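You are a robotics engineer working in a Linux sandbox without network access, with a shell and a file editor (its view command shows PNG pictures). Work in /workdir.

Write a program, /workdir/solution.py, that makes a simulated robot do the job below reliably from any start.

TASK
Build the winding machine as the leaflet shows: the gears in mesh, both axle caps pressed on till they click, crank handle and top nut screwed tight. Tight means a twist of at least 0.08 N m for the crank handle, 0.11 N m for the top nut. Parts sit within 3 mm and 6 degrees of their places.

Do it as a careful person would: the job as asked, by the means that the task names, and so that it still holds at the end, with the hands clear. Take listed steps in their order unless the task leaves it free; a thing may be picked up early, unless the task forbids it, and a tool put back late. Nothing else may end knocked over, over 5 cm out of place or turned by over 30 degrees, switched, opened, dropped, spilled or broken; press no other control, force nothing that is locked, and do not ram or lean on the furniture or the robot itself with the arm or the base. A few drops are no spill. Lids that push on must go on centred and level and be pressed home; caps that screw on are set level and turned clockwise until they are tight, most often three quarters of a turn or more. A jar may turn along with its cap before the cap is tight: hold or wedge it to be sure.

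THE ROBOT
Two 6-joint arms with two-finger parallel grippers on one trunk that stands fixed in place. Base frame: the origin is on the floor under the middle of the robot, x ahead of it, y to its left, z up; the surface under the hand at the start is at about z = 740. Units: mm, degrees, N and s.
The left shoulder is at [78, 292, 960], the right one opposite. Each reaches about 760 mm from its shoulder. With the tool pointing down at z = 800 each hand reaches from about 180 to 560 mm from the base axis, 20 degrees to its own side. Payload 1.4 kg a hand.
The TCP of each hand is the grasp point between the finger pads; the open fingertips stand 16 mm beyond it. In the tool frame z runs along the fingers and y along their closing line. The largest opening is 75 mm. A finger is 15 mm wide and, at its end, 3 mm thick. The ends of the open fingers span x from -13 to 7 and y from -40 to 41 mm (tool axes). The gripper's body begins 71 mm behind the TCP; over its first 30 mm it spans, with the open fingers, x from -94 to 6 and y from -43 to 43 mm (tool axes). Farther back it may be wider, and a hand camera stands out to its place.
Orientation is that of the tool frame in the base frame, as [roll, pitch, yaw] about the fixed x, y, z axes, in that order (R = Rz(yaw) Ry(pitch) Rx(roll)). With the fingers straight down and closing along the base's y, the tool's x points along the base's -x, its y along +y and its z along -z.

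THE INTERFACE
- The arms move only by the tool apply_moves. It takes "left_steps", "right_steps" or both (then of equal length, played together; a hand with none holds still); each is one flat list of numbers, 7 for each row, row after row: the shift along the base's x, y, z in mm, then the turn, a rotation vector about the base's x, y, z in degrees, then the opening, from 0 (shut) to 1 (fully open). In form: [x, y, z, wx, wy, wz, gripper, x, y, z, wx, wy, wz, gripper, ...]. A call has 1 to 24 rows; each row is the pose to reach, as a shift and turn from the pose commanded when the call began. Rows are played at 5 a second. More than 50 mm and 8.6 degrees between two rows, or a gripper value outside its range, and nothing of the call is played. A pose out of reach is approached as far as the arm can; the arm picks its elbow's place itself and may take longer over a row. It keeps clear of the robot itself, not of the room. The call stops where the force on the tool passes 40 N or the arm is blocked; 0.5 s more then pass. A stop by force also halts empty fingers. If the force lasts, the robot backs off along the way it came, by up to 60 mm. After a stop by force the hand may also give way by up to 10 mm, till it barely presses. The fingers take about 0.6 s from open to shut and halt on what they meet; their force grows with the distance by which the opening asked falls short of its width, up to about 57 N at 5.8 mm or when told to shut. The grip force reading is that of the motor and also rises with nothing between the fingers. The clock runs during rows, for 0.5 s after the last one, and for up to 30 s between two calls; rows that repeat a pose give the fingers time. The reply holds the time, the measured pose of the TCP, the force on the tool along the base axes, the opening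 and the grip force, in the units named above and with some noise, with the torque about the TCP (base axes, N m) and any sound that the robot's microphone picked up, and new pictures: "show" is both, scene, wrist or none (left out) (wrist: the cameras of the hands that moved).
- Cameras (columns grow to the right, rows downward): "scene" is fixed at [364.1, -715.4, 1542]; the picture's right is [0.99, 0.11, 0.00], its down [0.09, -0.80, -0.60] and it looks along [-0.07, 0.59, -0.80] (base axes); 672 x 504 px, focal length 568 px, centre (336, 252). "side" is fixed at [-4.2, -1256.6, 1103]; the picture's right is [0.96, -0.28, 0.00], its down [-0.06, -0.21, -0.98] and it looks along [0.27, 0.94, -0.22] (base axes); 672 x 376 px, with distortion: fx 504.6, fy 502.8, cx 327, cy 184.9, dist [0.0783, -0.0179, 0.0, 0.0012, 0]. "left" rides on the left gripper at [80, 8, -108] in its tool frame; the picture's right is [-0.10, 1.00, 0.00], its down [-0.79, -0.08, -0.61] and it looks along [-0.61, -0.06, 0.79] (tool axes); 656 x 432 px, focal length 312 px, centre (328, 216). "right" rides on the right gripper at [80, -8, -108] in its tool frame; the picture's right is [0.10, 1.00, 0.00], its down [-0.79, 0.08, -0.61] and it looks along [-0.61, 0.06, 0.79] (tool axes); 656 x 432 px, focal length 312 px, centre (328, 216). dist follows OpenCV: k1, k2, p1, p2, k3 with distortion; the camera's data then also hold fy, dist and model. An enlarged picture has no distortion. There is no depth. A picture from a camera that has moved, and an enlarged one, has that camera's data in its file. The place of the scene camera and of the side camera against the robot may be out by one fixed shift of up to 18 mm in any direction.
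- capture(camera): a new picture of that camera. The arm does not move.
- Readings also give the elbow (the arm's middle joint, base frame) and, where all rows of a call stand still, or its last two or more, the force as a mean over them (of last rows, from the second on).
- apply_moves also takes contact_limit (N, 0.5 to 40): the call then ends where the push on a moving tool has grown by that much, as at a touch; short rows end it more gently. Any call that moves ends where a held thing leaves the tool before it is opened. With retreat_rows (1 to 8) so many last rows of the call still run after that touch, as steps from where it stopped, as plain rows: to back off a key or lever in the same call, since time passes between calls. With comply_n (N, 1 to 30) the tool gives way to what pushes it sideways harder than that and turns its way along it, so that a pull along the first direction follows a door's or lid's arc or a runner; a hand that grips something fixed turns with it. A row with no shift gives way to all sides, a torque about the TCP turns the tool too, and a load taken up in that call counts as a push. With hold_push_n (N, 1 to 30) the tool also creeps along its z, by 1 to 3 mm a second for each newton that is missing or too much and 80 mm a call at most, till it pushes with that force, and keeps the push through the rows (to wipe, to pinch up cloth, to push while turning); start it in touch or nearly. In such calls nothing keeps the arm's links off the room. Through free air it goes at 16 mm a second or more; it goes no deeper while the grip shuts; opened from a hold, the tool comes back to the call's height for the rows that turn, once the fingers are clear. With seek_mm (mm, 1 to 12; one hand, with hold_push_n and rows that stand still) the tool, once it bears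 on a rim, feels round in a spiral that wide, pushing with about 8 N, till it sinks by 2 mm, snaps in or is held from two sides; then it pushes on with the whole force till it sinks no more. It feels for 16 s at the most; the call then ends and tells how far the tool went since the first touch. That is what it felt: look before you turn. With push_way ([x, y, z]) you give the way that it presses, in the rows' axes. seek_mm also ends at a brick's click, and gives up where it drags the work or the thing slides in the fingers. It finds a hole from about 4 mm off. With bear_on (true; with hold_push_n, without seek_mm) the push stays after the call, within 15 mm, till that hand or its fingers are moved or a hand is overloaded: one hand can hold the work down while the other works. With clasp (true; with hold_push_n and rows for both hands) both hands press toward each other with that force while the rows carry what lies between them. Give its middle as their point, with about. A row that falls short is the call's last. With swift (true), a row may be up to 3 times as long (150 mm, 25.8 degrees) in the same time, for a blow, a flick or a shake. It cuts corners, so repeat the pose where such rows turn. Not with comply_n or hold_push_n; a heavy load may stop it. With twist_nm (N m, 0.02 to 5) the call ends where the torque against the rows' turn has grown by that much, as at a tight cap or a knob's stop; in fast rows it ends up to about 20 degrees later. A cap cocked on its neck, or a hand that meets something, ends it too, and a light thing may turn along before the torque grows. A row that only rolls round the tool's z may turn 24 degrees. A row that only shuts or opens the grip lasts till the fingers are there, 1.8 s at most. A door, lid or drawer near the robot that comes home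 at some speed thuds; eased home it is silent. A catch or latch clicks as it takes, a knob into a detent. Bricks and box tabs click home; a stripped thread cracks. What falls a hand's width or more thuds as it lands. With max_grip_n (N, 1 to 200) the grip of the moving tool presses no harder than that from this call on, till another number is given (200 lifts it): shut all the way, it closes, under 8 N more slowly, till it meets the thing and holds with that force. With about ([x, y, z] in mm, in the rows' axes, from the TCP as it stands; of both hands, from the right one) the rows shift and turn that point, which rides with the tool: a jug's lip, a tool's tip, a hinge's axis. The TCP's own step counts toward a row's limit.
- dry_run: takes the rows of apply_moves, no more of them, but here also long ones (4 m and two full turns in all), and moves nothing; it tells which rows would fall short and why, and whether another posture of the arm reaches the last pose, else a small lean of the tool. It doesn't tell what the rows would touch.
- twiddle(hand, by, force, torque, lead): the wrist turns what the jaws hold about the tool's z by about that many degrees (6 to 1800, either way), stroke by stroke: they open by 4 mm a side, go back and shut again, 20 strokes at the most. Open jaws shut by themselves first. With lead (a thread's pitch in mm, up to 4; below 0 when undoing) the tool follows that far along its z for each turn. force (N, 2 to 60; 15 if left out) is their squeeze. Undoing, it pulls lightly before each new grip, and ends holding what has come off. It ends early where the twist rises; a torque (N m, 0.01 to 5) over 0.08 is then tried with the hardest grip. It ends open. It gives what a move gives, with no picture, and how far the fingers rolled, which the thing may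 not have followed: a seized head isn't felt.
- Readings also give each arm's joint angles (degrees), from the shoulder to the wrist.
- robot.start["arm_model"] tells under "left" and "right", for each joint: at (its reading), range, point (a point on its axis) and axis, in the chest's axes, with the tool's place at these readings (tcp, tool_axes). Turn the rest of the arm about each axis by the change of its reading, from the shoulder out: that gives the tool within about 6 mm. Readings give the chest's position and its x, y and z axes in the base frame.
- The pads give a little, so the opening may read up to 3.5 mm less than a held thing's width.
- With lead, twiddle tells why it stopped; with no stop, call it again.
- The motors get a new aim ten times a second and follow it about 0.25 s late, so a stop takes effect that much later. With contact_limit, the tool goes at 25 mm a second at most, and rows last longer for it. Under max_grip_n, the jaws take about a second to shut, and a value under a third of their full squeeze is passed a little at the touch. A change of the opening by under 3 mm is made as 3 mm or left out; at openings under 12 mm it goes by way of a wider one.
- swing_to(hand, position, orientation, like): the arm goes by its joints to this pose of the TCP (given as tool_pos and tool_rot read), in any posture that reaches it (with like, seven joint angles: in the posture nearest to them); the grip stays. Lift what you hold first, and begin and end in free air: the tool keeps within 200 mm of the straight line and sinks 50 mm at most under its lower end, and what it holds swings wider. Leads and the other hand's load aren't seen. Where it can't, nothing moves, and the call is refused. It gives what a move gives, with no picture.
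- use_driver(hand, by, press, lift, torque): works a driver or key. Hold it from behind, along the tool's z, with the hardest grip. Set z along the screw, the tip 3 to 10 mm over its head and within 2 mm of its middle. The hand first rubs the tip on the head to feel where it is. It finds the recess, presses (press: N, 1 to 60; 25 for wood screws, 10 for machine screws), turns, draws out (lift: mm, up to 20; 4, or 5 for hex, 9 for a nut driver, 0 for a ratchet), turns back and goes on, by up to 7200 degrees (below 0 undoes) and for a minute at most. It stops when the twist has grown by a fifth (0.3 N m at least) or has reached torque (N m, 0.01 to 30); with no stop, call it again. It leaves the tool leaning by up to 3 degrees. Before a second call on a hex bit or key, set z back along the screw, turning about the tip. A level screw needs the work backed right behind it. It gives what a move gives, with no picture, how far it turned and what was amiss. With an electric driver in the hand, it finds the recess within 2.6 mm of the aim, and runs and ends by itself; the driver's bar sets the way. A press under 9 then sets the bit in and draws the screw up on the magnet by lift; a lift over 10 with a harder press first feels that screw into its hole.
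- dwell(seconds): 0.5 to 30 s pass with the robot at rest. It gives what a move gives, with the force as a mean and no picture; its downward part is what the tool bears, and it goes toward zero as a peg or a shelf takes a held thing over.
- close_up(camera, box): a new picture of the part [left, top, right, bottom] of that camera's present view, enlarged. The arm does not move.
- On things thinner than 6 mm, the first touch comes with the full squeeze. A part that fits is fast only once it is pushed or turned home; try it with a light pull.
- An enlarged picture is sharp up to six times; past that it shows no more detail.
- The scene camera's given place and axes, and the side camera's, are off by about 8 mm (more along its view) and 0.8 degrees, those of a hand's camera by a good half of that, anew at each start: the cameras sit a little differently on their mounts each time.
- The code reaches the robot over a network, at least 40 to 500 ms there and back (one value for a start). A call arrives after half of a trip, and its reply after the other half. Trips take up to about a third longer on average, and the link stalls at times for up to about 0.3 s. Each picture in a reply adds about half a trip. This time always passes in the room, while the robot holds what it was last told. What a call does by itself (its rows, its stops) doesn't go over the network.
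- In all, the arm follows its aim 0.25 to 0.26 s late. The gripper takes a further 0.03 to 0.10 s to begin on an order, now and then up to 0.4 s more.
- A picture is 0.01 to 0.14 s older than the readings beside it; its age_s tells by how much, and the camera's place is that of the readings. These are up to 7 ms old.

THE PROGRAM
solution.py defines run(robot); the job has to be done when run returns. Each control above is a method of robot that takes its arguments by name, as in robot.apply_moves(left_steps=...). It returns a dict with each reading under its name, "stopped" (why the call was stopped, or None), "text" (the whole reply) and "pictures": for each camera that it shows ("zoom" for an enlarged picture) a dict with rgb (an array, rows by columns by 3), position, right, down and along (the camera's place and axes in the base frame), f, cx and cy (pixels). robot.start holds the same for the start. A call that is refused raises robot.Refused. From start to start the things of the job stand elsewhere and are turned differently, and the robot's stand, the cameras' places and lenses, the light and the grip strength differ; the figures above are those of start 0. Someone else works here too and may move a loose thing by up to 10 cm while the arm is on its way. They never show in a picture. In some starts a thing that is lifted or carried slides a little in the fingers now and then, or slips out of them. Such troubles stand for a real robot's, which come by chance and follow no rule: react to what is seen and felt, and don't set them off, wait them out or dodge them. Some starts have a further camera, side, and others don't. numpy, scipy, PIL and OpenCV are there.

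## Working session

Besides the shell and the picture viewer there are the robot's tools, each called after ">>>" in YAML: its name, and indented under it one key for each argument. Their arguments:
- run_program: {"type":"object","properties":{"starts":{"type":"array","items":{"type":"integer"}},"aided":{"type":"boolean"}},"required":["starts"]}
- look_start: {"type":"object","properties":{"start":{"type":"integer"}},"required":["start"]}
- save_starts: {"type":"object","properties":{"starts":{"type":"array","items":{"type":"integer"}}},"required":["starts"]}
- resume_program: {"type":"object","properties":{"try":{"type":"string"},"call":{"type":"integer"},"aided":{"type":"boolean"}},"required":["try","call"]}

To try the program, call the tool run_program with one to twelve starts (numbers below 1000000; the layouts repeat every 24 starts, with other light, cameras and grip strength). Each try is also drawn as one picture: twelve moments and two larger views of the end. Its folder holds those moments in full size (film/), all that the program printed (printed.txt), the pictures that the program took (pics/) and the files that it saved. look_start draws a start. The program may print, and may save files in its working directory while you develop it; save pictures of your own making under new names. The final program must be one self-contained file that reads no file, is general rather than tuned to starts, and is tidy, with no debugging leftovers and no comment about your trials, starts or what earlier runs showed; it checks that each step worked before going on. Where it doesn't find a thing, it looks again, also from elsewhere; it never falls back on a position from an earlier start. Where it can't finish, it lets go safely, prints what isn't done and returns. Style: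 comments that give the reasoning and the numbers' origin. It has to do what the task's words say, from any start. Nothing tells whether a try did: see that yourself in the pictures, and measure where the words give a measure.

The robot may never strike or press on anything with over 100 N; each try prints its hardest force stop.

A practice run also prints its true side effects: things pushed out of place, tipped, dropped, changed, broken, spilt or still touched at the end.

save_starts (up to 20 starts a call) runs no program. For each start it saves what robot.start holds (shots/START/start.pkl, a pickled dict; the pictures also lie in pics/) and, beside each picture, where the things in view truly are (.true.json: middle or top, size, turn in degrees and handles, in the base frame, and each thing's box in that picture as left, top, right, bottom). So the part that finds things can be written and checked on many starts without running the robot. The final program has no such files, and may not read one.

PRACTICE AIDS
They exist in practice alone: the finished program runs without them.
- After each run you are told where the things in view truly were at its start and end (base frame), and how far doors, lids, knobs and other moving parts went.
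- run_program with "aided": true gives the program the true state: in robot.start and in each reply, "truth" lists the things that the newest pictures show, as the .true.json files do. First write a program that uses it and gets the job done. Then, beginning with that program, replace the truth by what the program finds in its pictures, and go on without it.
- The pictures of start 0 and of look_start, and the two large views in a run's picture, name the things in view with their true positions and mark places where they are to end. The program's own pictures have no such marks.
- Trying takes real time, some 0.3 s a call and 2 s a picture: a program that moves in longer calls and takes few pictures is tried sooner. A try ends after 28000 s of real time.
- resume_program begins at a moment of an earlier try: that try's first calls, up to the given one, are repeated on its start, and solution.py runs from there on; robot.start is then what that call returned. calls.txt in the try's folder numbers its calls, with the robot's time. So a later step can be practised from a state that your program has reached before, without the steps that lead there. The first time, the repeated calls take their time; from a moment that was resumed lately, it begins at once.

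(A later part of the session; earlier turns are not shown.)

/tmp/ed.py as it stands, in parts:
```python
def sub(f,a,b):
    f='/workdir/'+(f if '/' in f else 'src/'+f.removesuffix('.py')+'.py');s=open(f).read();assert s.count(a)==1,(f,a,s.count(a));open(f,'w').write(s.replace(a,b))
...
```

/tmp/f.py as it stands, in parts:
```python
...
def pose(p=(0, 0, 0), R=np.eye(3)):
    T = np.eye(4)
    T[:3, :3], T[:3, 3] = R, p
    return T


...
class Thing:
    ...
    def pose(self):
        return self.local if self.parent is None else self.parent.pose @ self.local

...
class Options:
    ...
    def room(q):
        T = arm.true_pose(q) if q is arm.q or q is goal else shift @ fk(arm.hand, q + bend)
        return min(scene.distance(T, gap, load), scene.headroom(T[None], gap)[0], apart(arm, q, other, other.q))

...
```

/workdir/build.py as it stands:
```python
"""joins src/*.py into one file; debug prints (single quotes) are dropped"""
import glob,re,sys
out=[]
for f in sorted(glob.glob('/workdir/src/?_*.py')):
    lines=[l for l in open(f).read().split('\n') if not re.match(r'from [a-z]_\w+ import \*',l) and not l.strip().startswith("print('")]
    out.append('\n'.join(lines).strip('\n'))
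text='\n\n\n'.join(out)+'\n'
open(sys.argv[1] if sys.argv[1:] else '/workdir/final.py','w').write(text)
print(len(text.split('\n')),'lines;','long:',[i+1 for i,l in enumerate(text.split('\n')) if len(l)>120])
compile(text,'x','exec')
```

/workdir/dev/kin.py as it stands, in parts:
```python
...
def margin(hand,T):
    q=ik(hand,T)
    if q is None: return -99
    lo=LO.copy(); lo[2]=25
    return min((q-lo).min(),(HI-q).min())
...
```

```bash
cd /workdir; cat src/i_find.py
```

```text
from h_hands import *

# ---------------------------------------------------------------- finding things by colour and outline

# Per part: its colour, the stretch of its axis that shows this colour, and the tilts at which it can rest.
# Small tilts are those on a board's edge; near 90 it lies on its side, at 180 on its head.
LOOKS = {LARGE: ("wood", 0, 22, (0,)), IDLER: ("wood", 0, 22, (0, 10, 180)), PLATE: ("wood", 0, 16, (0,)),
         SPINDLE: ("wood", 0, 68, (0, 12, 100)), CORE: ("wood", 0, 60, (0, 12, 94, 180)),
         HANDLE: ("wood", 7.9, 60, (0, 84, 96)), GUIDE: ("wood", 15.1, 89, (0, 90)),
         CAP: ("red", 0, 14, (0, 22, 90, 180)), NUT: ("brass", 0, 17, (0, 20, 90, 180))}
# The score that tells a loose part for sure. Half of the core's edges are chamfers that show only faintly;
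# the guide's few straight edges match many a shadow.
SURE = collections.defaultdict(lambda: 0.52, {CORE: 0.44, GUIDE: 0.62})
CELL = 4.0
CHART = np.stack(np.meshgrid(np.arange(120, 900, CELL), np.arange(-700, 620, CELL), [TABLE + 8]), -1)[:, :, 0]


def hull(pixels):
    return cv2.convexHull(np.asarray(pixels, np.float32))[:, 0]


def centroid(polygon):
    m = cv2.moments(polygon)
    return np.array([m["m10"], m["m01"]]) / (m["m00"] + 1e-9)


def tints(pic):
    """Logarithms of red over green, green over blue, and brightness."""
    r, g, b = np.log(cv2.GaussianBlur(pic.rgb.astype(np.float32), (0, 0), 0.8) + 4).transpose(2, 0, 1)
    return np.dstack([r - g, g - b, (r + g + b) / 3])


class Overview:
    """A whole picture, sorted into colours. Light and camera tint everything alike, so colours are told by
    how they differ from the table, which is the bluest large thing in view."""

    def __init__(self, pic, camera, mount, fingers):
        self.pic, self.camera = pic, camera
        v, u = np.mgrid[4:pic.size[1]:8, 4:pic.size[0]:8]
        rays = np.dstack([(np.dstack([u, v]) - pic.centre) / pic.f, np.ones(u.shape)]).reshape(-1, 3)
        hidden = fingers.hides(apply(mount, 300 * rays), mount[:3, 3]).reshape(u.shape)
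        self.clear = cv2.resize(cv2.dilate(np.uint8(hidden), np.ones((3, 3))), tuple(pic.size), interpolation=0) == 0
        self.cells = apply(inv(camera), CHART)
        F = tints(pic)
        work = self.charted(self.clear) & (np.abs(CHART[..., :2] - [450, -40]) < [190, 520]).all(-1)
        table = self.charted(F)[work] if work.sum() > 200 else F[self.clear]
        table = table[table[:, 2] > np.median(table[:, 2]) - 0.6]
        table = np.median(table[table[:, 1] < np.percentile(table[:, 1], 10) + 0.08], 0)
        red, yellow, bright = (F - table).transpose(2, 0, 1)
        # Typical (red, yellow): light wood (0.18, 0.31), dark wood (0.31, 0.32), brass (0.2, 0.66),
        # caps (0.9, 0), boards (-0.36, 0.21). The limits lie between them.
        self.masks = {"red": red - yellow > 0.42, "brass": (yellow > 0.46) & (yellow - red > 0.3) & (red > 0),
                      "green": red < -0.18, "white": (bright > 0.25) & (np.abs(red) < 0.12) & (yellow < 0.17)}
        self.masks["wood"] = (red > 0.06) & (yellow > 0.15) & ~self.masks["red"]
        self.dark = (red > 0.25) & (bright < -0.35)

    def charted(self, image):
        """What the picture shows at each of the chart's cells."""
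        u = np.where(self.cells[..., 2:] > 30, self.pic.pixels(self.cells), -9).astype(np.float32)
        return cv2.remap(image.astype(np.float32), u[..., 0], u[..., 1], cv2.INTER_NEAREST).astype(image.dtype)

    def outline(self, points):
        return hull(self.pic.pixels(apply(inv(self.camera), points)))

    def point(self, pixel, z):
        ray = self.camera[:3, :3] @ np.r_[(pixel - self.pic.centre) / self.pic.f, 1]
        return self.camera[:3, 3] + ray * (z - self.camera[2, 3]) / min(ray[2], -0.05)

    def blobs(self, colour, known):
        """Outlines of the patches of this colour that lie wholly in view and belong to no known thing."""
        mask = np.uint8(self.masks[colour] & self.clear)
        for thing in known:
            for solid in (s for s in thing.shape.solids if not s.hole):
                P = apply(thing.pose, np.vstack([p for p, _ in solid.edges(np.array([1e3, 0, 0]), 6)]))
                if apply(inv(self.camera), P)[:, 2].min() < 30:
                    continue
                covered = cv2.dilate(cv2.fillConvexPoly(0 * mask, np.int32(self.outline(P)), 1), np.ones((5, 5))) > 0
                if thing.shape in SLABS and solid is thing.shape.solids[0]:
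                    covered &= (thing.shape is BASE and colour == "wood") & ~self.dark
                mask[covered] = 0
        mask = cv2.morphologyEx(mask, cv2.MORPH_OPEN, np.ones((3, 3)))
        rim = cv2.dilate(np.uint8(~self.clear), np.ones((3, 3)), borderValue=1) > 0
        paper = cv2.dilate(np.uint8(self.masks["white"]), np.ones((7, 7))) > 0  # the leaflet shows parts too
        for contour in cv2.findContours(mask, cv2.RETR_LIST, cv2.CHAIN_APPROX_NONE)[0]:
            u = contour[:, 0]
            if cv2.contourArea(contour, True) < -15 and rim[u[:, 1], u[:, 0]].mean() < 0.1 and (
                    paper[u[:, 1], u[:, 0]].mean() < 0.6):
                yield hull(u + 0.6 * (u - u.mean(0)) / (np.linalg.norm(u - u.mean(0), axis=1)[:, None] + 1e-6))

    def guesses(self, blob, shape, scene):
        """For each way in which the part can rest, the pose that covers the blob best, with the overlap."""
        _, low, high, tilts = LOOKS[shape]
        body = shape.corners[(shape.corners[:, 2] >= low) & (shape.corners[:, 2] <= high)]
        middle, area = centroid(blob), cv2.contourArea(blob)
        spot = self.point(middle, TABLE + 15)
        if not 150 < spot[0] < 800 or abs(spot[1]) > 660 or np.linalg.norm(spot - self.camera[:3, 3]) > 540:
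            return
        for tilt in tilts:
            tries = []
            for way in np.arange(0, 360, 360 if tilt % 180 == 0 else 15 if tilt > 45 else 60):
                T = pose(spot, rot([0, 0, way]) @ rot([0, tilt, 0]))
                for _ in range(3):
                    P = apply(T, shape.corners)
                    T = raised(T, (scene.ground(P) - P[:, 2]).max())
                    z, outline = apply(T, body)[:, 2].mean(), self.outline(apply(T, body))
                    shift = middle - centroid(outline)
                    T = pose(self.point(middle, z) - self.point(middle - shift, z)) @ T
                shared = cv2.intersectConvexConvex(blob, np.float32(outline + shift))[0]
                tries.append((shared / (area + cv2.contourArea(outline) - shared), T))
                if tries[0][0] < 0.25:
                    break
            yield max(tries, key=lambda t: t[0])


class Chart:
    """The table from above, pieced together from overviews."""

    def __init__(self):
        self.seen, self.votes = 0, dict.fromkeys(("wood", "green", "white"), 0)

    def add(self, view):
        clear = view.charted(view.clear) * (300 / np.maximum(view.cells[..., 2], 300)) ** 4
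        # Later pictures count more, since things may have been moved.
        self.seen = 0.5 * self.seen + clear
        for colour in self.votes:
            self.votes[colour] = 0.5 * self.votes[colour] + clear * (2 * view.charted(view.masks[colour]) - 1)

    def rectangle(self, colour, size, yaws, where):
        """The pose, among the cells where, of the rectangle with most of this colour in it and least around it."""
        share, best = np.float32(self.votes[colour] / (self.seen + 1e-4)), (-1, None)
        n = int(np.hypot(*size) / 2 / CELL) + 7
        grid = np.stack(np.meshgrid(*[np.arange(-n, n + 1) * CELL] * 2, [0]), -1)[:, :, 0]
        for yaw in yaws:
            P = (grid @ rot([0, 0, yaw]))[..., :2]
            out = (np.abs(P) - np.divide(size, 2)).max(-1)
            # Of the leaflet only the foot is sought; behind that it goes on.
            inner, ring = out < 0, (out > 0) & (out < 20) & (P[..., 0] < (size[0] / 2 if colour == "white" else np.inf))
            kernel = np.float32(inner / inner.sum() - ring / ring.sum()) / 2
            score = np.where(where, cv2.filter2D(share, -1, kernel, borderType=cv2.BORDER_CONSTANT), -1)
            if score.max() > best[0]:
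                best = score.max(), pose([*CHART.reshape(-1, 3)[score.argmax(), :2], TABLE], rot([0, 0, yaw]))
        return best


class Search(Hands):
    def __init__(self, robot):
        super().__init__(robot)
        self.probe = Thing(self.belief, "probe", CAP)

    def overview(self, arm, x, y, distance=400, yaw=None):
        self.park(self.other(arm))
        if arm.gap < 70:
            arm.grip(75)
        # A second look at the same place comes from a slightly different side.
        yaw = (-25 * SIDE[arm.hand] if yaw is None else yaw) + self.random.uniform(-25, 25)
        if any(self.view(arm, np.array([x, y, TABLE]), mm, yaw, 0) for mm in (distance, 280)):
            return Overview(arm.picture(), arm.camera.pose, arm.camera.local, arm.fingers.shape)

    def find_slab(self, arm, slab, x, y):
        """Finds the base or a board near this place: its rectangle by colour, then its pose by edges."""
        colour, size, chart = "wood" if slab is self.base else "green", 2 * slab.shape.hi[:2], Chart()
        near = (np.linalg.norm(CHART[..., :2] - [x, y], axis=-1) < 230) & (CHART[..., 0] > 250)
        aim, yaw, slab.known = np.array([x, y]), None, False
        for shift in ((0, 0), (0, 0), (110, 0), (0, 0), (-80, 0), (0, 0), (0, 130), (0, -130), (0, 0)):
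            view = self.overview(arm, *(aim + shift), yaw=yaw)
            if view is None:
                continue
            chart.add(view)
            score, T = chart.rectangle(colour, size, range(0, 180, 4), near)
            print('rect', slab.name, score, T[:2, 3], heading(T[:, 0]))
            centred, aim = np.linalg.norm(T[:2, 3] - aim - shift) < 120, T[:2, 3] if score > 0.3 else aim
            if score > 0.4 and centred and self.fit_slab(arm, slab, T):
                return
            if score > 0.4 and slab is self.base:
                # Both its ends show best when it lies across the picture.
                yaw = wrap(heading(T[:, 1]) + 25 * SIDE[arm.hand], 180) - 25 * SIDE[arm.hand]
        raise Trouble(f"the {slab.name} is not to be seen")

    def fit_slab(self, arm, slab, T):
        """The long sides alone fit either way round and anywhere along; what stands on the slab decides."""
        pic, turn, tries = self.zoom(arm, apply(T, slab.shape.corners), 45), np.kron(np.eye(2), T[:3, :3]), []
        cov = turn @ spread((12, 10, 0.2), (0.05, 0.05, 4)) @ turn.T
        for along in (0, 25, -25, 50, -50)[:5 if slab is self.base else 1]:
            for way in (0, 180):
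                slab.put(T @ spin(way) @ pose([along, 0, 0]), cov)
                found = self.match(arm, pic, slab)
                tries.append((found.score + self.fittings(arm, pic, slab, found.pose), found.score, found.pose))
            if max(t[1] for t in tries) > 0.68:
                break
        print('flips', [(round(float(t[0] - t[1]), 2), round(float(t[1]), 2)) for t in tries])
        _, score, seen = max(tries, key=lambda t: t[0])
        T = arm.camera.pose @ seen
        slab.put(pose([*T[:2, 3], TABLE]) @ spin(twist(T)), cov / 4)
        slab.known = score > 0.55 and self.measure(arm, pic, slab)
        return slab.known

    def find_leaflet(self, chart):
        """The leaflet is 420 mm wide and leans back by 27 degrees; beside it there is 100 mm more room."""
        where = (CHART[..., 0] > self.base.pose[0, 3] + 100) & (np.abs(CHART[..., 1]) < 170)
        T = chart.rectangle("white", (50, 420), range(-6, 7, 3), where)[1]
        self.leaflet = T @ pose([-25, 0, 0], rot([0, 27, 0]))

    def printed(self, view, blob):
        """Whether a patch is one of the leaflet's drawings."""
        eye, point = apply(inv(self.leaflet), [view.camera[:3, 3], view.point(centroid(blob), TABLE + 15)])
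        return point[0] > 15 and abs(np.interp(0, [eye[0], point[0]], [eye[1], point[1]])) < 205

    def spot(self, arm, view):
        """Tells what each unexplained patch of a part's colour is, by its edges in an enlarged picture."""
        loose = [t for t in self.things.values() if t.shape in LOOKS and (t.parent is None or not t.known)]
        scene = self.scene()
        for colour in ("red", "brass", "wood"):
            for blob in list(view.blobs(colour, [t for t in self.things.values() if t.known])):
                if self.printed(view, blob):
                    continue
                guesses = sorted(((overlap, shape, T) for shape in {t.shape for t in loose} if LOOKS[shape][0] == colour
                                  for overlap, T in view.guesses(blob, shape, scene)), key=lambda g: -g[0])[:6]
                guesses = [g for g in guesses if g[0] > max(0.55, guesses[0][0] - 0.2)]
                if all(t.known for t in loose if any(g[1] is t.shape for g in guesses)):
                    continue
                pic = self.zoom(arm, apply(guesses[0][2], guesses[0][1].corners), 10)
                score, overlap, shape, T, cov = self.identify(arm, pic, guesses)
                missing = [t for t in loose if t.shape is shape and not t.known]
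                # Red and brass tell the part by themselves; there, good edges make up for a patch that is not whole.
                cover = 0.65 if shape in (GUIDE, CORE) else 0.58 if colour == "wood" else 1.1 - score
                if missing and score > SURE[shape] and overlap > cover:
                    missing[0].put(T, cov)
                    self.measure(arm, pic, missing[0])
                    if shape is LARGE:
                        self.find_insert(arm, pic, missing[0])

    def identify(self, arm, pic, guesses):
        """The guess that explains most edges, covers the patch, and needn't sink into the table for it."""
        tries = []
        for overlap, shape, T in guesses:
            turn = np.kron(np.eye(2), T[:3, :3])
            cov = spread((4, 4, 2.5), 0) + turn @ spread(0, (8, 8, max(shape.period / 3, 1))) @ turn.T
            self.probe.shape = shape
            self.probe.put(T, cov)
            found = self.match(arm, pic, self.probe)
            sunk = apply(T, shape.mid)[2] - apply(arm.camera.pose @ found.pose, shape.mid)[2]
            tries.append((found, overlap - (sunk / 18) ** 2, shape, T, cov))
        most = max(t[0].edges for t in tries) + 1
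        print('tries', [(next(k for k, v in KIT.items() if v is t[2])[-6:], round(angle(t[3][:3, 2], UP)), round(t[0].score, 2), t[0].edges, round(t[1], 2)) for t in tries])
        found, *guess = max(tries, key=lambda t: (t[0].score - FOUND) * t[0].edges / most + t[1] / 2)
        return found.score, *guess

    def find_insert(self, arm, pic, gear):
        """The teeth tell the large gear's turn only up to a tooth; the bright brass tells the rest."""
        ring = np.array([[CRANK, 0, 10] + rot([0, 0, a]) @ [4.3, 0, 0] for a in range(0, 360, 20)])
        T, F = inv(arm.camera.pose) @ gear.pose, tints(pic)
        u = np.float32([pic.pixels(apply(T @ spin(yaw), ring)) for yaw in YAWS])
        brass = np.median(cv2.remap(F[..., 1] - F[..., 0] + 0.3 * F[..., 2], u[..., 0], u[..., 1], cv2.INTER_LINEAR), 1)
        print('insert', np.sort(brass - np.median(brass))[-3:])
        gear.local = gear.local @ spin(YAWS[brass.argmax()])
        return brass.max() - np.median(brass) > 0.2

    def calibrate(self, arm):
        """Views of the base from several sides show how far the arm's readings are off."""
        self.park(self.other(arm))
        for yaw, lean in ((-30, 5), (10, 20), (-70, 5), (-40, 35)):
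            there = self.view(arm, apply(self.base.pose, [0, 0, 40]), 330, yaw * SIDE[arm.hand], lean)
            if there and not self.look(arm, self.base, SHOVED):
                self.probe.shape = BASE
                self.probe.put(pose(), spread(0, 0), self.base)
                self.probe.hand_to(None, spread(0, 0))
                self.find_slab(arm, self.base, *self.base.pose[:2, 3])
                # Up to 45 mm and 5 degrees it is not the base that has moved, but the arms that disagree.
                if np.linalg.norm(gap6(self.base.pose, self.probe.pose) * [1, 1, 1, 9, 9, 9]) < 45:
                    self.base.equate(self.probe)

    def survey(self):
        for arm in self.arms.values():
            arm.sync()
            arm.grip(75)
            self.measure(arm, arm.picture(), arm.fingers)
        self.find_slab(self.arms["right"], self.base, 420, -20)  # the middle of the table
        for arm in self.arms["right"], self.arms["left"]:
            self.calibrate(arm)
            x, y = self.base.pose[:2, 3]
            self.find_slab(arm, self.things[arm.hand + " board"], x + 20, y / 2 + 320 * SIDE[arm.hand])
        self.things["yarn guide"].put(self.things["left board"].pose @ HOLDER, spread((1.5, 1.5, 1), (1, 1, 3)))
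        self.confirm(self.things["yarn guide"])
        # The leaflet stands behind the base and is charted first; the parts lie on and around the boards.
        chart, inner = Chart(), (200, -240)
        for shifts in [inner], [(-80, 0), (100, 40), inner]:
            for arm, (dx, dy) in itertools.product(self.arms.values(), shifts):
                board = self.things[arm.hand + " board"].mid
                view = self.overview(arm, board[0] + dx, board[1] + dy * SIDE[arm.hand])
                if view:
                    chart.add(view)
                    if self.leaflet is not None:
                        self.spot(arm, view)
            self.find_leaflet(chart)
        for part in self.things.values():
            # A part that stays hidden is sought again when its turn comes.
            with contextlib.suppress(Trouble):
                if not part.known:
                    self.find(part)

    def nearer(self, y):
        return min((a for a in self.arms.values() if not a.held), key=lambda a: -y * SIDE[a.hand])

    def confirm(self, part):
        """Forgets where a loose part is, unless a close look shows it there."""
        arm, score = self.nearer(part.mid[1]), 0
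        self.park(self.other(arm))
        past = [t for t in self.things.values() if t.known and t is not part]
        if self.view(arm, part.mid, 280, -25 * SIDE[arm.hand], 0, past):
            part.loosen(NUDGED / 4)
            pic = self.zoom(arm, apply(part.pose, part.shape.corners), 12)
            score = self.match(arm, pic, part).score
        part.known = score > SURE[part.shape] and self.measure(arm, pic, part)
        return part.known

    def find(self, part):
        """Looks for a part all over the table, first where it was last."""
        if part.known and self.confirm(part):
            return
        x, y = self.base.pose[:2, 3]
        spots = [(x + dx, y / 2 + dy, 400) for dx in (-110, 40, 190) for dy in (-450, -270, -90, 90, 270, 450)]
        # For a part that has not been seen yet, the search begins beside the base, on the side of its board.
        side = SIDE["left" if part.shape in (PLATE, CORE, NUT, GUIDE) else "right"]
        last = part.mid[:2] if part.local[:3, 3].any() else np.array([x, y + 330 * side])
        spots.sort(key=lambda s: np.linalg.norm(s[:2] - last))
        for x, y, distance in [(*last, 300)] + spots + [(x + 60, y + 70, 280) for x, y, _ in spots]:
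            arm = self.nearer(y)
            view = self.overview(arm, x, y, distance)
            if view:
                self.spot(arm, view)
            if part.known:
                return
        raise Trouble(f"the {part.name} is not to be seen")
```

```bash
cd /workdir; cat src/k_job.py src/l_run.py
```

```text
from j_carry import *

# ---------------------------------------------------------------- the leaflet's steps

TEETH = {SPINDLE: 12, IDLER: 16, LARGE: 36}
WASHER = DECK + 2  # the gears rest on washers
HOME = 2.0  # a part seen no higher than this over its seat is home; the task allows 3 mm
TURNED = spread((2, 2, 1), 0.2)  # how far a stroke may shift what it turns


def quarters(yaw):
    return np.where(yaw % 90, np.inf, 0)


class Steps(Carry):
    def on_base(self, x, z):
        return lambda: self.base.pose @ pose([x, 0, z])

    def on_spindle(self, z):
        return lambda: self.things["spindle gear"].pose @ pose([0, 0, z])

    def meshing(self, shape, x, mate):
        """The seat that is turned so that a tooth faces a gap of the mate, which lies toward -x."""
        def place():
            yaw = heading((inv(self.base.pose) @ mate.pose)[:3, 0])
            return self.on_base(x, WASHER)() @ spin(180 - (TEETH[mate.shape] * yaw + 180) / TEETH[shape])

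        def awkward(yaw):
            """The crank's insert should end up well away from the spindle and within a hand's easy reach."""
            turn = np.radians(yaw)[..., None]
            P = apply(place(), CRANK * (np.cos(turn) * [1, 0, 0] + np.sin(turn) * [0, 1, 0]))
            stack = np.linalg.norm(P - self.on_base(TALL_X, WASHER)()[:3, 3], axis=-1)
            reach = np.hypot(P[..., 0] - 60, np.abs(P[..., 1]) - 300)
            return sum((np.maximum(excess, 0) / 15) ** 2 for excess in (145 - stack, reach - 440, 320 - P[..., 0]))

        return Seat(place, (0, 20, 50), awkward if shape is LARGE else np.zeros_like, (-1, 0, 1))

    # -- parts that slide on; the heights are those of the openings over each seat

    def put_spindle(self, arm, seat):
        there = self.bring(arm, seat, 145)
        self.enter(arm, seat, 127.5, 6.5, near=there)
        self.ease(arm, seat, 118, guided=True)
        self.slide(arm, seat, (106, 85, 45))
        self.lower(arm, seat, 4)
        self.leave(arm, seat, 85)

    def put_gear(self, arm, seat):
        part, pitch = arm.held, 360 / TEETH[arm.held.shape]
        mate = self.things["idler gear" if part.shape is LARGE else "spindle gear"]
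        self.bring(arm, seat, 52)
        self.check(arm, seat(), False)
        self.enter(arm, seat, 31.5, 6.5, pitch)
        self.ease(arm, seat, 22, guided=True)
        for miss in (0, 0.3, -0.3):
            def turned():
                return seat() @ spin(miss * pitch)

            self.lower(arm, turned, 13, pitch, pace=3)
            self.look(arm, mate, spread(0.1, (0.3, 0.3, 4)))
            arm.trim(raised(self.fitted(arm, turned(), pitch, guided=True), 12), part.local[:3, 3], 0.3, rolling=True)
            if self.lower(arm, turned, 0, pitch, pace=3) < 6:
                break
        self.leave(arm, seat, 40)

    def put_plate(self, arm, seat):
        self.bring(arm, seat, 105)
        self.check(arm, seat(), False)
        self.enter(arm, seat, 27.4, 7, 90)
        self.lower(arm, seat, 5, 90, pace=4)
        self.leave(arm, seat, 85)

    def show_underside(self, arm):
        """Brings both hands where the other one's camera faces the held part's foot, 225 mm away."""
        part, other, scene = arm.held, self.other(arm), self.scene()
        ray, eye = other.mount[:3, :3] @ OVER_FINGERS, other.mount[:3, 3]
        facing = pose(R=tip_onto(ray, UP)) @ pose(-eye - 225 * ray)
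        views = np.array([spin(side) @ pose(R=rot([tilt, 0, 0])) @ spin(roll) @ facing
                          for tilt in (10, 25) for side in YAWS[::6] for roll in YAWS[::3]])
        Ts = pose([0, 50 * SIDE[arm.hand], 30]) @ self.midair(arm)[:500]
        shows = Options(scene, arm, Ts, 75, (-30,), 3 * (1 + Ts[:, 2, 2]))
        looks = Options(scene, other, ((Ts @ part.local)[:, None] @ views).reshape(-1, 4, 4), 75, (-30,))

        def cost(n):
            i = n // len(views)
            room = apart(arm, arm.solve(Ts[i]), other, other.solve(looks.Ts[n]))
            return shows.cost(i) + looks.cost(n) if room > 5 else np.inf

        n = cheapest(np.repeat(shows.rough, len(views)) + looks.rough, cost)[1]
        if n is None:
            raise Trouble(f"the underside of the {part.name} can't be shown in this grasp")
        self.go(arm, Ts[n // len(views)])
        self.see(arm, part, SLID)
        self.go(other, looks.Ts[n])

    def read_recess(self, arm):
        """The core is round outside; how its square recess is turned shows only from below."""
        part, other = arm.held, self.other(arm)
        self.show_underside(arm)
        pic, local, tries = self.zoom(other, apply(part.pose, CORE.corners), 15), part.local, []
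        for yaw in range(0, 90, 10):
            part.put(local @ spin(yaw), spread(0.5, 4), arm)
            tries.append((self.match(other, pic, part).score, part.local))
        print('recess', np.round([t[0] for t in tries], 2))
        score, part.local = max(tries, key=lambda t: t[0])
        if score < min(t[0] for t in tries) + 0.05 or not self.measure(other, pic, part):
            raise Trouble("the core's recess is not to be seen")
        self.park(other)

    def put_core(self, arm, seat):
        self.read_recess(arm)
        self.bring(arm, Seat(seat, seat.rises, quarters), 88)
        self.check(arm, seat(), False)
        self.enter(arm, seat, 71.2, 12, 90)
        # Behind the recess the axle's tip, and then its shoulder, has to find the bore.
        self.slide(arm, seat, (50, 40, 27), 90, 3, False)
        self.enter(arm, seat, 11.4, 6, 90, guided=True)
        self.lower(arm, seat, 0, 90, pace=3)
        self.leave(arm, seat, 45)

    def put_guide(self, arm, seat):
        self.bring(arm, seat, 35)
        self.check(arm, seat(), False)
        self.enter(arm, seat, 15, 8, 180)
        # Where the hand reaches across the spindle, it lets the guide slide the rest of the way.
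        if self.scene().distance(self.fitted(arm, seat(), 180), arm.gap + OPEN) > 3:
            self.lower(arm, seat, -1, 180, pace=3)
        # Only from 6 mm deep on does it stand by itself.
        self.ease(arm, seat, 9 + bite(arm.held), 180)
        self.leave(arm, seat, 50)

    # -- caps

    def hover(self, arm, seat, height):
        arm.line(raised(self.fitted(arm, seat()), height), about=PAD)
        self.check(arm, seat(), False)

    def snap(self, arm, point):
        """Presses ever harder, short of the robot's 40 N stop, until a click is heard."""
        q = arm.q
        with contextlib.suppress(Stopped):
            for newtons in (10, 18, 24, 31):
                if not arm.clicked:
                    arm.push(q, point, newtons)
                    print('push', newtons, arm.reply[arm.hand + '_force'], arm.clicked)
        arm.sync(q)

    def put_cap(self, arm, seat):
        part = arm.held
        arm.clicked = self.other(arm).clicked = False
        self.bring(arm, seat, 35)
        self.hover(arm, seat, 18)
        self.ease(arm, seat, 8.5)
        arm.dip(self.offset(part, seat())[2] + 1, part.local[:3, 3])
        arm.grip(0)
        # A leaning hand would need its weak wrist for the push.
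        if not arm.clicked and angle(arm.pose[:3, 2], -UP) < 28:
            self.snap(arm, part.local[:3, 3])
        self.leave(arm, seat, 35)

    def press_cap(self, part, seat):
        """A cap that has not clicked in the fingers is pressed home with their shut tips."""
        tip, scene, found = np.array([1.0, 0, 15]), self.scene(part), []
        top = apply(part.pose, [0, 0, 13.6])
        Ts = np.array([tool(top, yaw, lean) @ pose(-tip) for yaw in YAWS for lean in (0, 12, 24)])
        for arm in self.arms.values():
            found.append((*Options(scene, arm, Ts, 0, (-3, 35), np.tile([0, 1, 3], 36)).best(), arm))
        _, T, arm = min(found, key=lambda f: f[0])
        if T is None:
            raise Trouble(f"no hand has room to press the {part.name}")
        T = inv(part.pose) @ T
        self.park(self.other(arm))
        self.go(arm, raised(part.pose @ T, 35))
        self.see_base(arm, part.mid)
        arm.grip(0)
        arm.line(arm.dipped(part.pose @ T, -4, tip), 7, tip)
        arm.trim(part.pose @ T, tip, 0.7)
        arm.dip(gap6(arm.pose, part.pose @ T, tip)[2] + 1.5, tip)
        self.snap(arm, tip)
        arm.rise(35)
        arm.grip(45)
        self.height(arm, part, seat, 0, 8)

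    def fasten_cap(self, part, seat):
        if not any(arm.clicked for arm in self.arms.values()):
            self.press_cap(part, seat)
        if any(arm.clicked for arm in self.arms.values()) and self.offset(part, seat())[2] < HOME:
            self.fast.add(part)

    # -- threads

    def lifts(self, arm):
        """A light pull: tells whether the held part comes up with it. A free hand rises by over half of the
        7 mm asked, a caught one by up to a third; in between, a second pull decides."""
        low = arm.pose[2, 3]
        for caught, free in ((1.8, 5), (6, 6)):
            arm.line(raised(arm.pose, 7), 3, free=False)
            print('rose', arm.pose[2, 3] - low)
            if arm.pose[2, 3] - low > free:
                return True
            if arm.pose[2, 3] - low < caught:
                break
        arm.line(raised(arm.pose, low - arm.pose[2, 3]), 3, free=False)
        return False

    def start_thread(self, arm, seat, height):
        """Sets the held part on its thread and turns it until a light pull no longer lifts it."""
        part = arm.held
        for _ in range(4):
            self.hover(arm, seat, height + 9)
            self.ease(arm, seat, height)
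            start = raised(self.fitted(arm, seat()), self.offset(part, seat())[2] - 3)
            arm.turn(seat(), inv(seat()) @ start, 0, -40, free=False, relax=False)
            if not self.lifts(arm):
                self.check(arm, seat())
                self.leave(arm, seat, 35)
                return
            arm.rise(10)
            arm.turn(seat(), inv(seat()) @ arm.pose, 0, 40)
        raise Trouble(f"the {part.name} does not take its thread")

    def put_nut(self, arm, seat):
        self.bring(arm, seat, 40)
        self.start_thread(arm, seat, 10.5)

    def see_gear(self, gear):
        """The gears may have turned since they were put on."""
        past = [self.things[name] for name in ("yarn plate", "winding core")] * (gear.shape is LARGE)
        for arm in sorted(self.arms.values(), key=lambda a: -gear.mid[1] * SIDE[a.hand]):
            self.park(self.other(arm))
            if self.view(arm, gear.mid, 260, -30 * SIDE[arm.hand], 0, past):
                self.see(arm, self.base, SHOVED)
                gear.loosen(spread(0, (0, 0, gear.shape.period / 3)))
                pic = self.zoom(arm, apply(gear.pose, gear.shape.corners))
                if self.measure(arm, pic, gear) and (gear.shape is not LARGE or self.find_insert(arm, pic, gear)):
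                    return
        raise Trouble(f"the turn of the {gear.name} is not to be seen")

    def put_handle(self, arm, seat):
        self.bring(arm, seat, 40)
        self.start_thread(arm, seat, 8)

    def surround(self, part):
        """Puts an open hand at the start of the best clockwise stroke that has room; gives arm, grasp and degrees."""
        part.local = pose(part.local[:3, 3])
        scene, grip, best = self.scene(part), GRIPS[part.shape][0], (0,)
        for lean in (0, 15, -15, 25, 35, -30):
            for arm in self.arms.values():
                options = grasp_options(scene, arm, part.shape, part.pose, grip, lean, (-6, 5, 35))
                for i, n in ((i, n) for i in range(36) for n in range(4, 17, 2)):
                    worth = n * (1 - abs(lean) / 70)
                    if worth > best[0]:
                        worth /= 1 + options.worst(i, range(-n, 1)) / 12
                    if worth > best[0]:
                        best = worth, arm, inv(part.pose) @ options.Ts[i], 10 * n
        if not best[0]:
            raise Trouble(f"no hand has room to turn the {part.name}")
        _, arm, G, span = best
        print('stroke', arm.hand, span, angle(G[:3, 2], -UP))
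        self.park(self.other(arm))
        arm.grip(grip[1] + OPEN + 6)
        self.go(arm, raised(part.pose @ G, 35))
        self.see_base(arm, part.mid)
        self.see(arm, part, 9 * TURNED)
        arm.line(raised(part.pose @ G, 12), about=PAD)
        self.see(arm, part, TURNED)
        arm.line(part.pose @ G, 5, PAD)
        return arm, G, span

    def tighten_nut(self, part, seat):
        """The nut runs 6.5 turns of 1 mm. Once it is home the pads slip on it, and squeezing with 35 N they
        slip at about 0.27 N m, over twice what is asked. So it is tight when further strokes don't lower it."""
        arm, G, span = self.surround(part)
        heights, back = [], int(np.ceil(400 / span))
        while self.turned[part] < 12 * 360:
            part.loosen(spread((0, 0, 0.8), 0))
            self.base.loosen(spread((0.5, 0.5, 0), (0, 0, 0.3)))
            self.see(arm, part, TURNED)
            heights.append(self.offset(part, seat())[2])
            print('turned', self.turned[part], f'{heights[-1]:.2f}', arm.reply[arm.hand + '_wrist_torque'])
            if (self.turned[part] > 7.5 * 360 and heights[-1] < HOME and len(heights) > back
                    and heights[-1 - back] - heights[-1] < 0.5):
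                self.fast.add(part)
                break
            axis = pose(part.pose[:3, 3], self.base.pose[:3, :3])
            arm.grip(0, 35)
            # The robot may stop the stroke where the pads slip.
            with contextlib.suppress(Stopped):
                arm.turn(axis, G, 0, -span, free=False)
            self.turned[part] += span
            arm.grip(arm.gap + OPEN + 2)
            arm.turn(axis, G, twist(inv(axis) @ arm.pose @ inv(G)), 0)
        arm.rise(35)

    def wind(self, arm, part, G, span):
        """One stroke on the handle; tells whether it was a whole one. The gear turns freely, so all the twist
        on the handle comes back as a sideways pull on the hand, with the crank as its lever. The wrist's bend
        shows that twist, less the 0.03 N m or more that its friction takes. The handle is tight at a shown
        0.1 N m, after 50 degrees at over 0.06 N m (the pads slip), when the hand is dragged by 20 mm (2.7 N),
        or when the base slides, which takes over 3 N."""
        axle, axis = self.on_base(LARGE_X, DECK), pose(part.pose[:3, 3], self.base.pose[:3, :3])
        before, end, peak, loaded, halted = axle()[:3, 3], 0, 0.0, 0, False
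        arm.grip(0, 40)
        while end < span and not halted:
            # Near the thread's end the steps are short and the base is watched, so that it can't slide far.
            careful = peak > 0.035 or self.tight_strokes
            step = min(10 if careful else 20, span - end)
            try:
                arm.turn(axis, G, -end, -end - step, free=False, relax=False)
            except Stopped:
                halted = True
            end, self.turned[part] = end + step, self.turned[part] + step
            pads = apply(arm.pose, PAD)
            torque = np.cross(arm.pull(axis @ spin(-end) @ G, PAD), pads - axle()[:3, 3])[2] / 1000
            peak, loaded = max(peak, torque), loaded + step * (torque > 0.06)
            drag = (pads - axis[:3, 3]) * [1, 1, 0]
            far = np.linalg.norm(drag)
            seen = not (careful or torque > 0.045) or self.look(arm, self.base, SHOVED, self.base_around(pads))
            slid = np.linalg.norm(axle()[:3, 3] - before) > 7 or (not seen and far > 12)
            print('wind', self.turned[part], f'{torque:.3f} {far:.1f} {slid}', arm.reply[arm.hand + '_wrist_torque'][2])
            if torque > 0.1 or loaded >= 50 or slid or far > 20:
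                halted = True
                self.tight_strokes += self.turned[part] > 3.5 * 360 and peak > 0.045
        arm.send([arm.command(arm.q)])
        arm.grip(arm.gap + OPEN + 2)
        part.local = inv(self.base.pose) @ pose(drag) @ axis
        return not halted

    def tighten_handle(self, part, _seat):
        """The handle runs four turns, and then two strokes have to find it tight; one has to do where the base
        has slid 30 of the 50 mm that it may. Where the gear has been taken along, the stroke is planned anew."""
        while self.turned[part] < 9 * 360 and part not in self.fast:
            arm, G, span = self.surround(part)
            planned = part.mid
            while self.turned[part] < 9 * 360:
                part.loosen(spread(1, 0))
                self.see(arm, part, TURNED)
                if not self.wind(arm, part, G, span) or np.linalg.norm((part.mid - planned)[:2]) > 5:
                    break
                arm.turn(part.pose, G, -span, 0)
            if self.tight_strokes >= (2 if np.linalg.norm(self.base.mid - self.origin) < 30 else 1):
                self.fast.add(part)
            arm.rise(45)
from k_job import *

# ---------------------------------------------------------------- the whole job, and what to do when a step fails


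class Job(Steps):
    def __init__(self, robot):
        super().__init__(robot)
        self.fast, self.turned, self.tight_strokes, self.origin = set(), collections.Counter(), 0, None
        # What may end a step and is worth another attempt; a degenerate fit makes the filter's algebra fail.
        self.mishaps = Trouble, robot.Refused, np.linalg.LinAlgError
        spindle, idler, large = (self.things[name + " gear"] for name in ("spindle", "idler", "large"))
        screwing = dict(window=(0, -2, -4))
        # In the leaflet's order: part, seat, how it is put there, and how it is made fast.
        self.steps = [
            ("spindle gear", Seat(self.on_base(TALL_X, WASHER), (5, 40, 80, 145)), self.put_spindle, None),
            ("idler gear", self.meshing(IDLER, IDLER_X, spindle), self.put_gear, None),
            ("large gear", self.meshing(LARGE, LARGE_X, idler), self.put_gear, None),
            ("first cap", Seat(self.on_base(IDLER_X, DECK + 24.5), (0, 15, 35)), self.put_cap, self.fasten_cap),
            ("second cap", Seat(self.on_base(LARGE_X, DECK + 24.5), (0, 15, 35)), self.put_cap, self.fasten_cap),
            ("yarn plate", Seat(self.on_spindle(40.3), (6, 40, 105), quarters, carrier=spindle), self.put_plate, None),
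            ("winding core", Seat(self.on_spindle(56.3), (0, 40, 88), window=(-5, -2, 0, 2, 5), carrier=spindle),
             self.put_core, None),
            ("top nut", Seat(self.on_base(TALL_X, DECK + 118), (5, 20, 40), **screwing),
             self.put_nut, self.tighten_nut),
            ("crank handle", Seat(lambda: pose(apply(large.pose, [CRANK, 0, 2]), self.base.pose[:3, :3]), (4, 20, 40),
                                  carrier=large, **screwing), self.put_handle, self.tighten_handle),
            ("yarn guide", Seat(self.on_base(SOCKET_X, DECK - 15), (7, 20, 35),
                                lambda yaw: np.where(yaw % 180, np.inf, 0)), self.put_guide, None)]

    def holder(self):
        return next((arm for arm in self.arms.values() if arm.held), None)

    def lift_off(self, arm, seat):
        """A held part that is fast or jammed on its axle is left there, a loose one lifted off."""
        try:
            if self.engaged(arm.held) <= 0 or self.lifts(arm):
                return self.lift(arm, self.engaged(arm.held) + 30)
        except Stopped:
            if self.engaged(arm.held) <= 0:
                raise
        self.leave(arm, seat, self.engaged(arm.held) + 30)

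    def free_hands(self, seat):
        """Gets both hands out of whatever they touch."""
        for arm in self.arms.values():
            part, arm.watching = arm.held, False
            arm.sync()
            if part and part.parent is not arm:
                arm.held = None
            elif part and arm.gap < 8:
                part.hand_to(None, spread(0, 0))
                arm.held, part.known = None, False
        for arm in sorted(self.arms.values(), key=lambda a: a.held is not None):
            if arm.held:
                self.lift_off(arm, seat)
                continue
            arm.grip(min(max(arm.gap, 30) + OPEN, 75))
            if arm.pose[2, 2] > -0.5:
                arm.line(backed(arm.pose, 12), 6, free=False)
            self.lift(arm, np.clip(ABOVE_ALL - arm.pose[2, 3], 10, 80))

    def recover(self, part, seat, regrip):
        self.free_hands(seat)
        holder = self.holder()
        if holder and not any(self.look(holder, part, doubt) for doubt in (SLID, 9 * SLID)):
            regrip = True
        arm = self.other(holder) if holder else self.arms["left" if self.base.mid[1] > 0 else "right"]
        self.find_slab(arm, self.base, *self.base.pose[:2, 3])
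        if holder:
            self.park(arm)
            if regrip:
                self.set_down(holder, seat)
                self.calibrate(holder)
        elif part.parent is self.base or not part.known:
            last = part.pose
            if not self.at_seat(arm, part, seat):
                part.put(last, spread(1, 1))
                part.known = False
                self.fast.discard(part)

    def at_seat(self, arm, part, seat):
        """Looks whether a part that has left the hand is on its axle; the handle, anywhere round the large gear."""
        gear, point = self.things["large gear"], apply(seat(), [0, 0, max(seat.rises) / 2])
        past = [t for t in self.things.values() if t.parent is self.base and t is not part]
        for eye in arm, self.other(arm):
            self.park(self.other(eye))
            if not self.view(eye, point, 300, -40 * SIDE[eye.hand], 25, past) or not self.look(eye, self.base, SHOVED):
                continue
            if part.shape is HANDLE:
                places = [gear.pose @ spin(yaw) @ pose([CRANK, 0, 4]) for yaw in range(0, 360, 6)]
            else:
                places = [raised(seat(), z) for z in range(0, max(seat.rises) - 10, 4)]
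            pic, score = self.pick(eye, part, places, spread(1.5, (1.5, 1.5, max(part.shape.period / 3, 1))))
            if score > 0.52 and self.measure(eye, pic, part):
                if part.shape is HANDLE:
                    gear.local = gear.local @ spin(heading(self.offset(part, gear.pose)))
                self.height(eye, part, seat, heading((inv(seat()) @ part.pose)[:3, 0]), self.offset(part, seat())[2])
                return True
        return False

    def prepare(self):
        for _ in range(3):
            try:
                self.survey()
                self.origin = self.base.mid
                return
            except self.mishaps as trouble:
                print(f"While looking round: {trouble}.")
                self.free_hands(None)
        raise Trouble("the table could not be surveyed")

    def build(self, name, seat, put, fasten):
        part, self.carrier, self.last_grasp = self.things[name], seat.carrier, None
        for arm in self.arms.values():
            arm.failed = []

        def placed():
            return part.parent is self.base and (fasten or self.offset(part, seat())[2] < HOME)

        for attempt in range(10):
            try:
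                self.wary = attempt > 0
                if attempt:
                    self.recover(part, seat, attempt % 2 == 0)
                if seat.carrier and not placed() and not self.holder():
                    self.see_gear(seat.carrier)
                if not placed():
                    put(self.holder() or self.obtain(part, seat), seat)
                if fasten and part not in self.fast:
                    fasten(part, seat)
                if placed() and (not fasten or part in self.fast):
                    return
                print(f"The {name} is not home yet.")
            except self.mishaps as trouble:
                print(f"At the {name}: {trouble}.")
            if self.last_grasp:
                self.last_grasp[0].failed.append(self.last_grasp[1])
                self.last_grasp = None
        raise Trouble(f"the {name} could not be fitted")

    def retire(self, seat):
        """Leaves both hands empty and clear. With a seat, the step there was broken off."""
        if seat:
            with contextlib.suppress(*self.mishaps):
                self.free_hands(seat)
        for arm in self.arms.values():
            for _ in range(3):
                with contextlib.suppress(*self.mishaps):
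                    if arm.held:
                        self.set_down(arm, seat)
                    self.park(arm)
                    break


def run(robot):
    job = Job(robot)
    left = list(job.steps)
    try:
        job.prepare()
        while left:
            job.build(*left[0])
            left.pop(0)
    except job.mishaps as trouble:
        print(f"Giving up, since {trouble}. Not done: {', '.join(step[0] for step in left)}.")
    job.retire(left[0][1] if left else None)
    if not left:
        print("The winding machine is built.")
```

```bash
cd /workdir; PYTHONPATH=/tmp python3 - <<'E'
from ed import *
sub('i_find','''        """The leaflet is 420 mm wide and leans back by 27 degrees; beside it there is 100 mm more room."""''','''        """The leaflet is 420 mm wide and leans back by 27 degrees. Its foot shows as a thin white margin."""''')
sub('i_find','(50, 420)','(16, 420)')
sub('i_find','pose([-25, 0, 0], rot([0, 27, 0]))','pose([-8, 0, 0], rot([0, 27, 0]))')
E
sed -n 195,207p src/i_find.py; cat dev/ed.py; cat dev/sol_full.py
```

```text
        return slab.known

    def find_leaflet(self, chart):
        """The leaflet is 420 mm wide and leans back by 27 degrees. Its foot shows as a thin white margin."""
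        where = (CHART[..., 0] > self.base.pose[0, 3] + 100) & (np.abs(CHART[..., 1]) < 170)
        T = chart.rectangle("white", (16, 420), range(-6, 7, 3), where)[1]
        self.leaflet = T @ pose([-8, 0, 0], rot([0, 27, 0]))

    def printed(self, view, blob):
        """Whether a patch is one of the leaflet's drawings."""
        eye, point = apply(inv(self.leaflet), [view.camera[:3, 3], view.point(centroid(blob), TABLE + 15)])
        return point[0] > 15 and abs(np.interp(0, [eye[0], point[0]], [eye[1], point[1]])) < 205

def sub(f,a,b):
    f='/workdir/'+(f if '/' in f else 'src/'+f.removesuffix('.py')+'.py');s=open(f).read();assert s.count(a)==1,(f,a,s.count(a));open(f,'w').write(s.replace(a,b))
def cut(f,a,b,new):
    """replace from the start of a up to the start of b (None: end of file)"""
    f='/workdir/'+(f if '/' in f else 'src/'+f.removesuffix('.py')+'.py');s=open(f).read();assert s.count(a)==1,(f,a,s.count(a));i=s.index(a);j=len(s) if b is None else s.index(b,i+1);open(f,'w').write(s[:i]+new+s[j:])
import sys;sys.path.insert(0,'/workdir/dev')
from rig import *
trace(Carry,'take','hand_over','set_down','clasp','find','bring','enter','ease','lower','leave')
trace(Arm,'rub')
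W=[None];_pull=Arm.pull;_see=Hands.see
def yaw(a,b): t=W[0].robot.truth;return wrap(t[a]['yaw']-t[b]['yaw'])
def pull(s,*a):
    r=_pull(s,*a);w=W[0]
    if w.turned[w.things['crank handle']]>1300: s.robot.close_up(camera=s.hand,box=[0,0,656,432]);print('rel',yaw('crank handle','large gear'))
    return r
def see(s,arm,t,*a):
    _see(s,arm,t,*a)
    if t.shape is NUT and s.turned[t]>0: print('nutyaw',s.turned[t],yaw('top nut','base'))
Arm.pull=pull;Hands.see=see
@guarded
def run(robot):
    w=W[0]=Job(Bot(robot))
    try: w.prepare()
    finally: mark(w);compare(w)
    whole(w)
    w.retire(None);print('ALL DONE')
```

```bash
cd /workdir; python3 build.py && python3 lint.py final.py | tail -4; wc final.py; cp final.py solution.py; cp final.py dev/final_054.py; cp -r src /tmp/src_054; cp -r src dev/src_054; grep -n "print(" solution.py
```

```text
2719 lines; long: []
unused top in press_cap
unused globals []
unused methods []
unknown attrs ['chain']
  2718  18303 139598 final.py
2659:                print(f"While looking round: {trouble}.")
2684:                print(f"The {name} is not home yet.")
2686:                print(f"At the {name}: {trouble}.")
2715:        print(f"Giving up, since {trouble}. Not done: {', '.join(step[0] for step in left)}.")
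2718:        print("The winding machine is built.")
```

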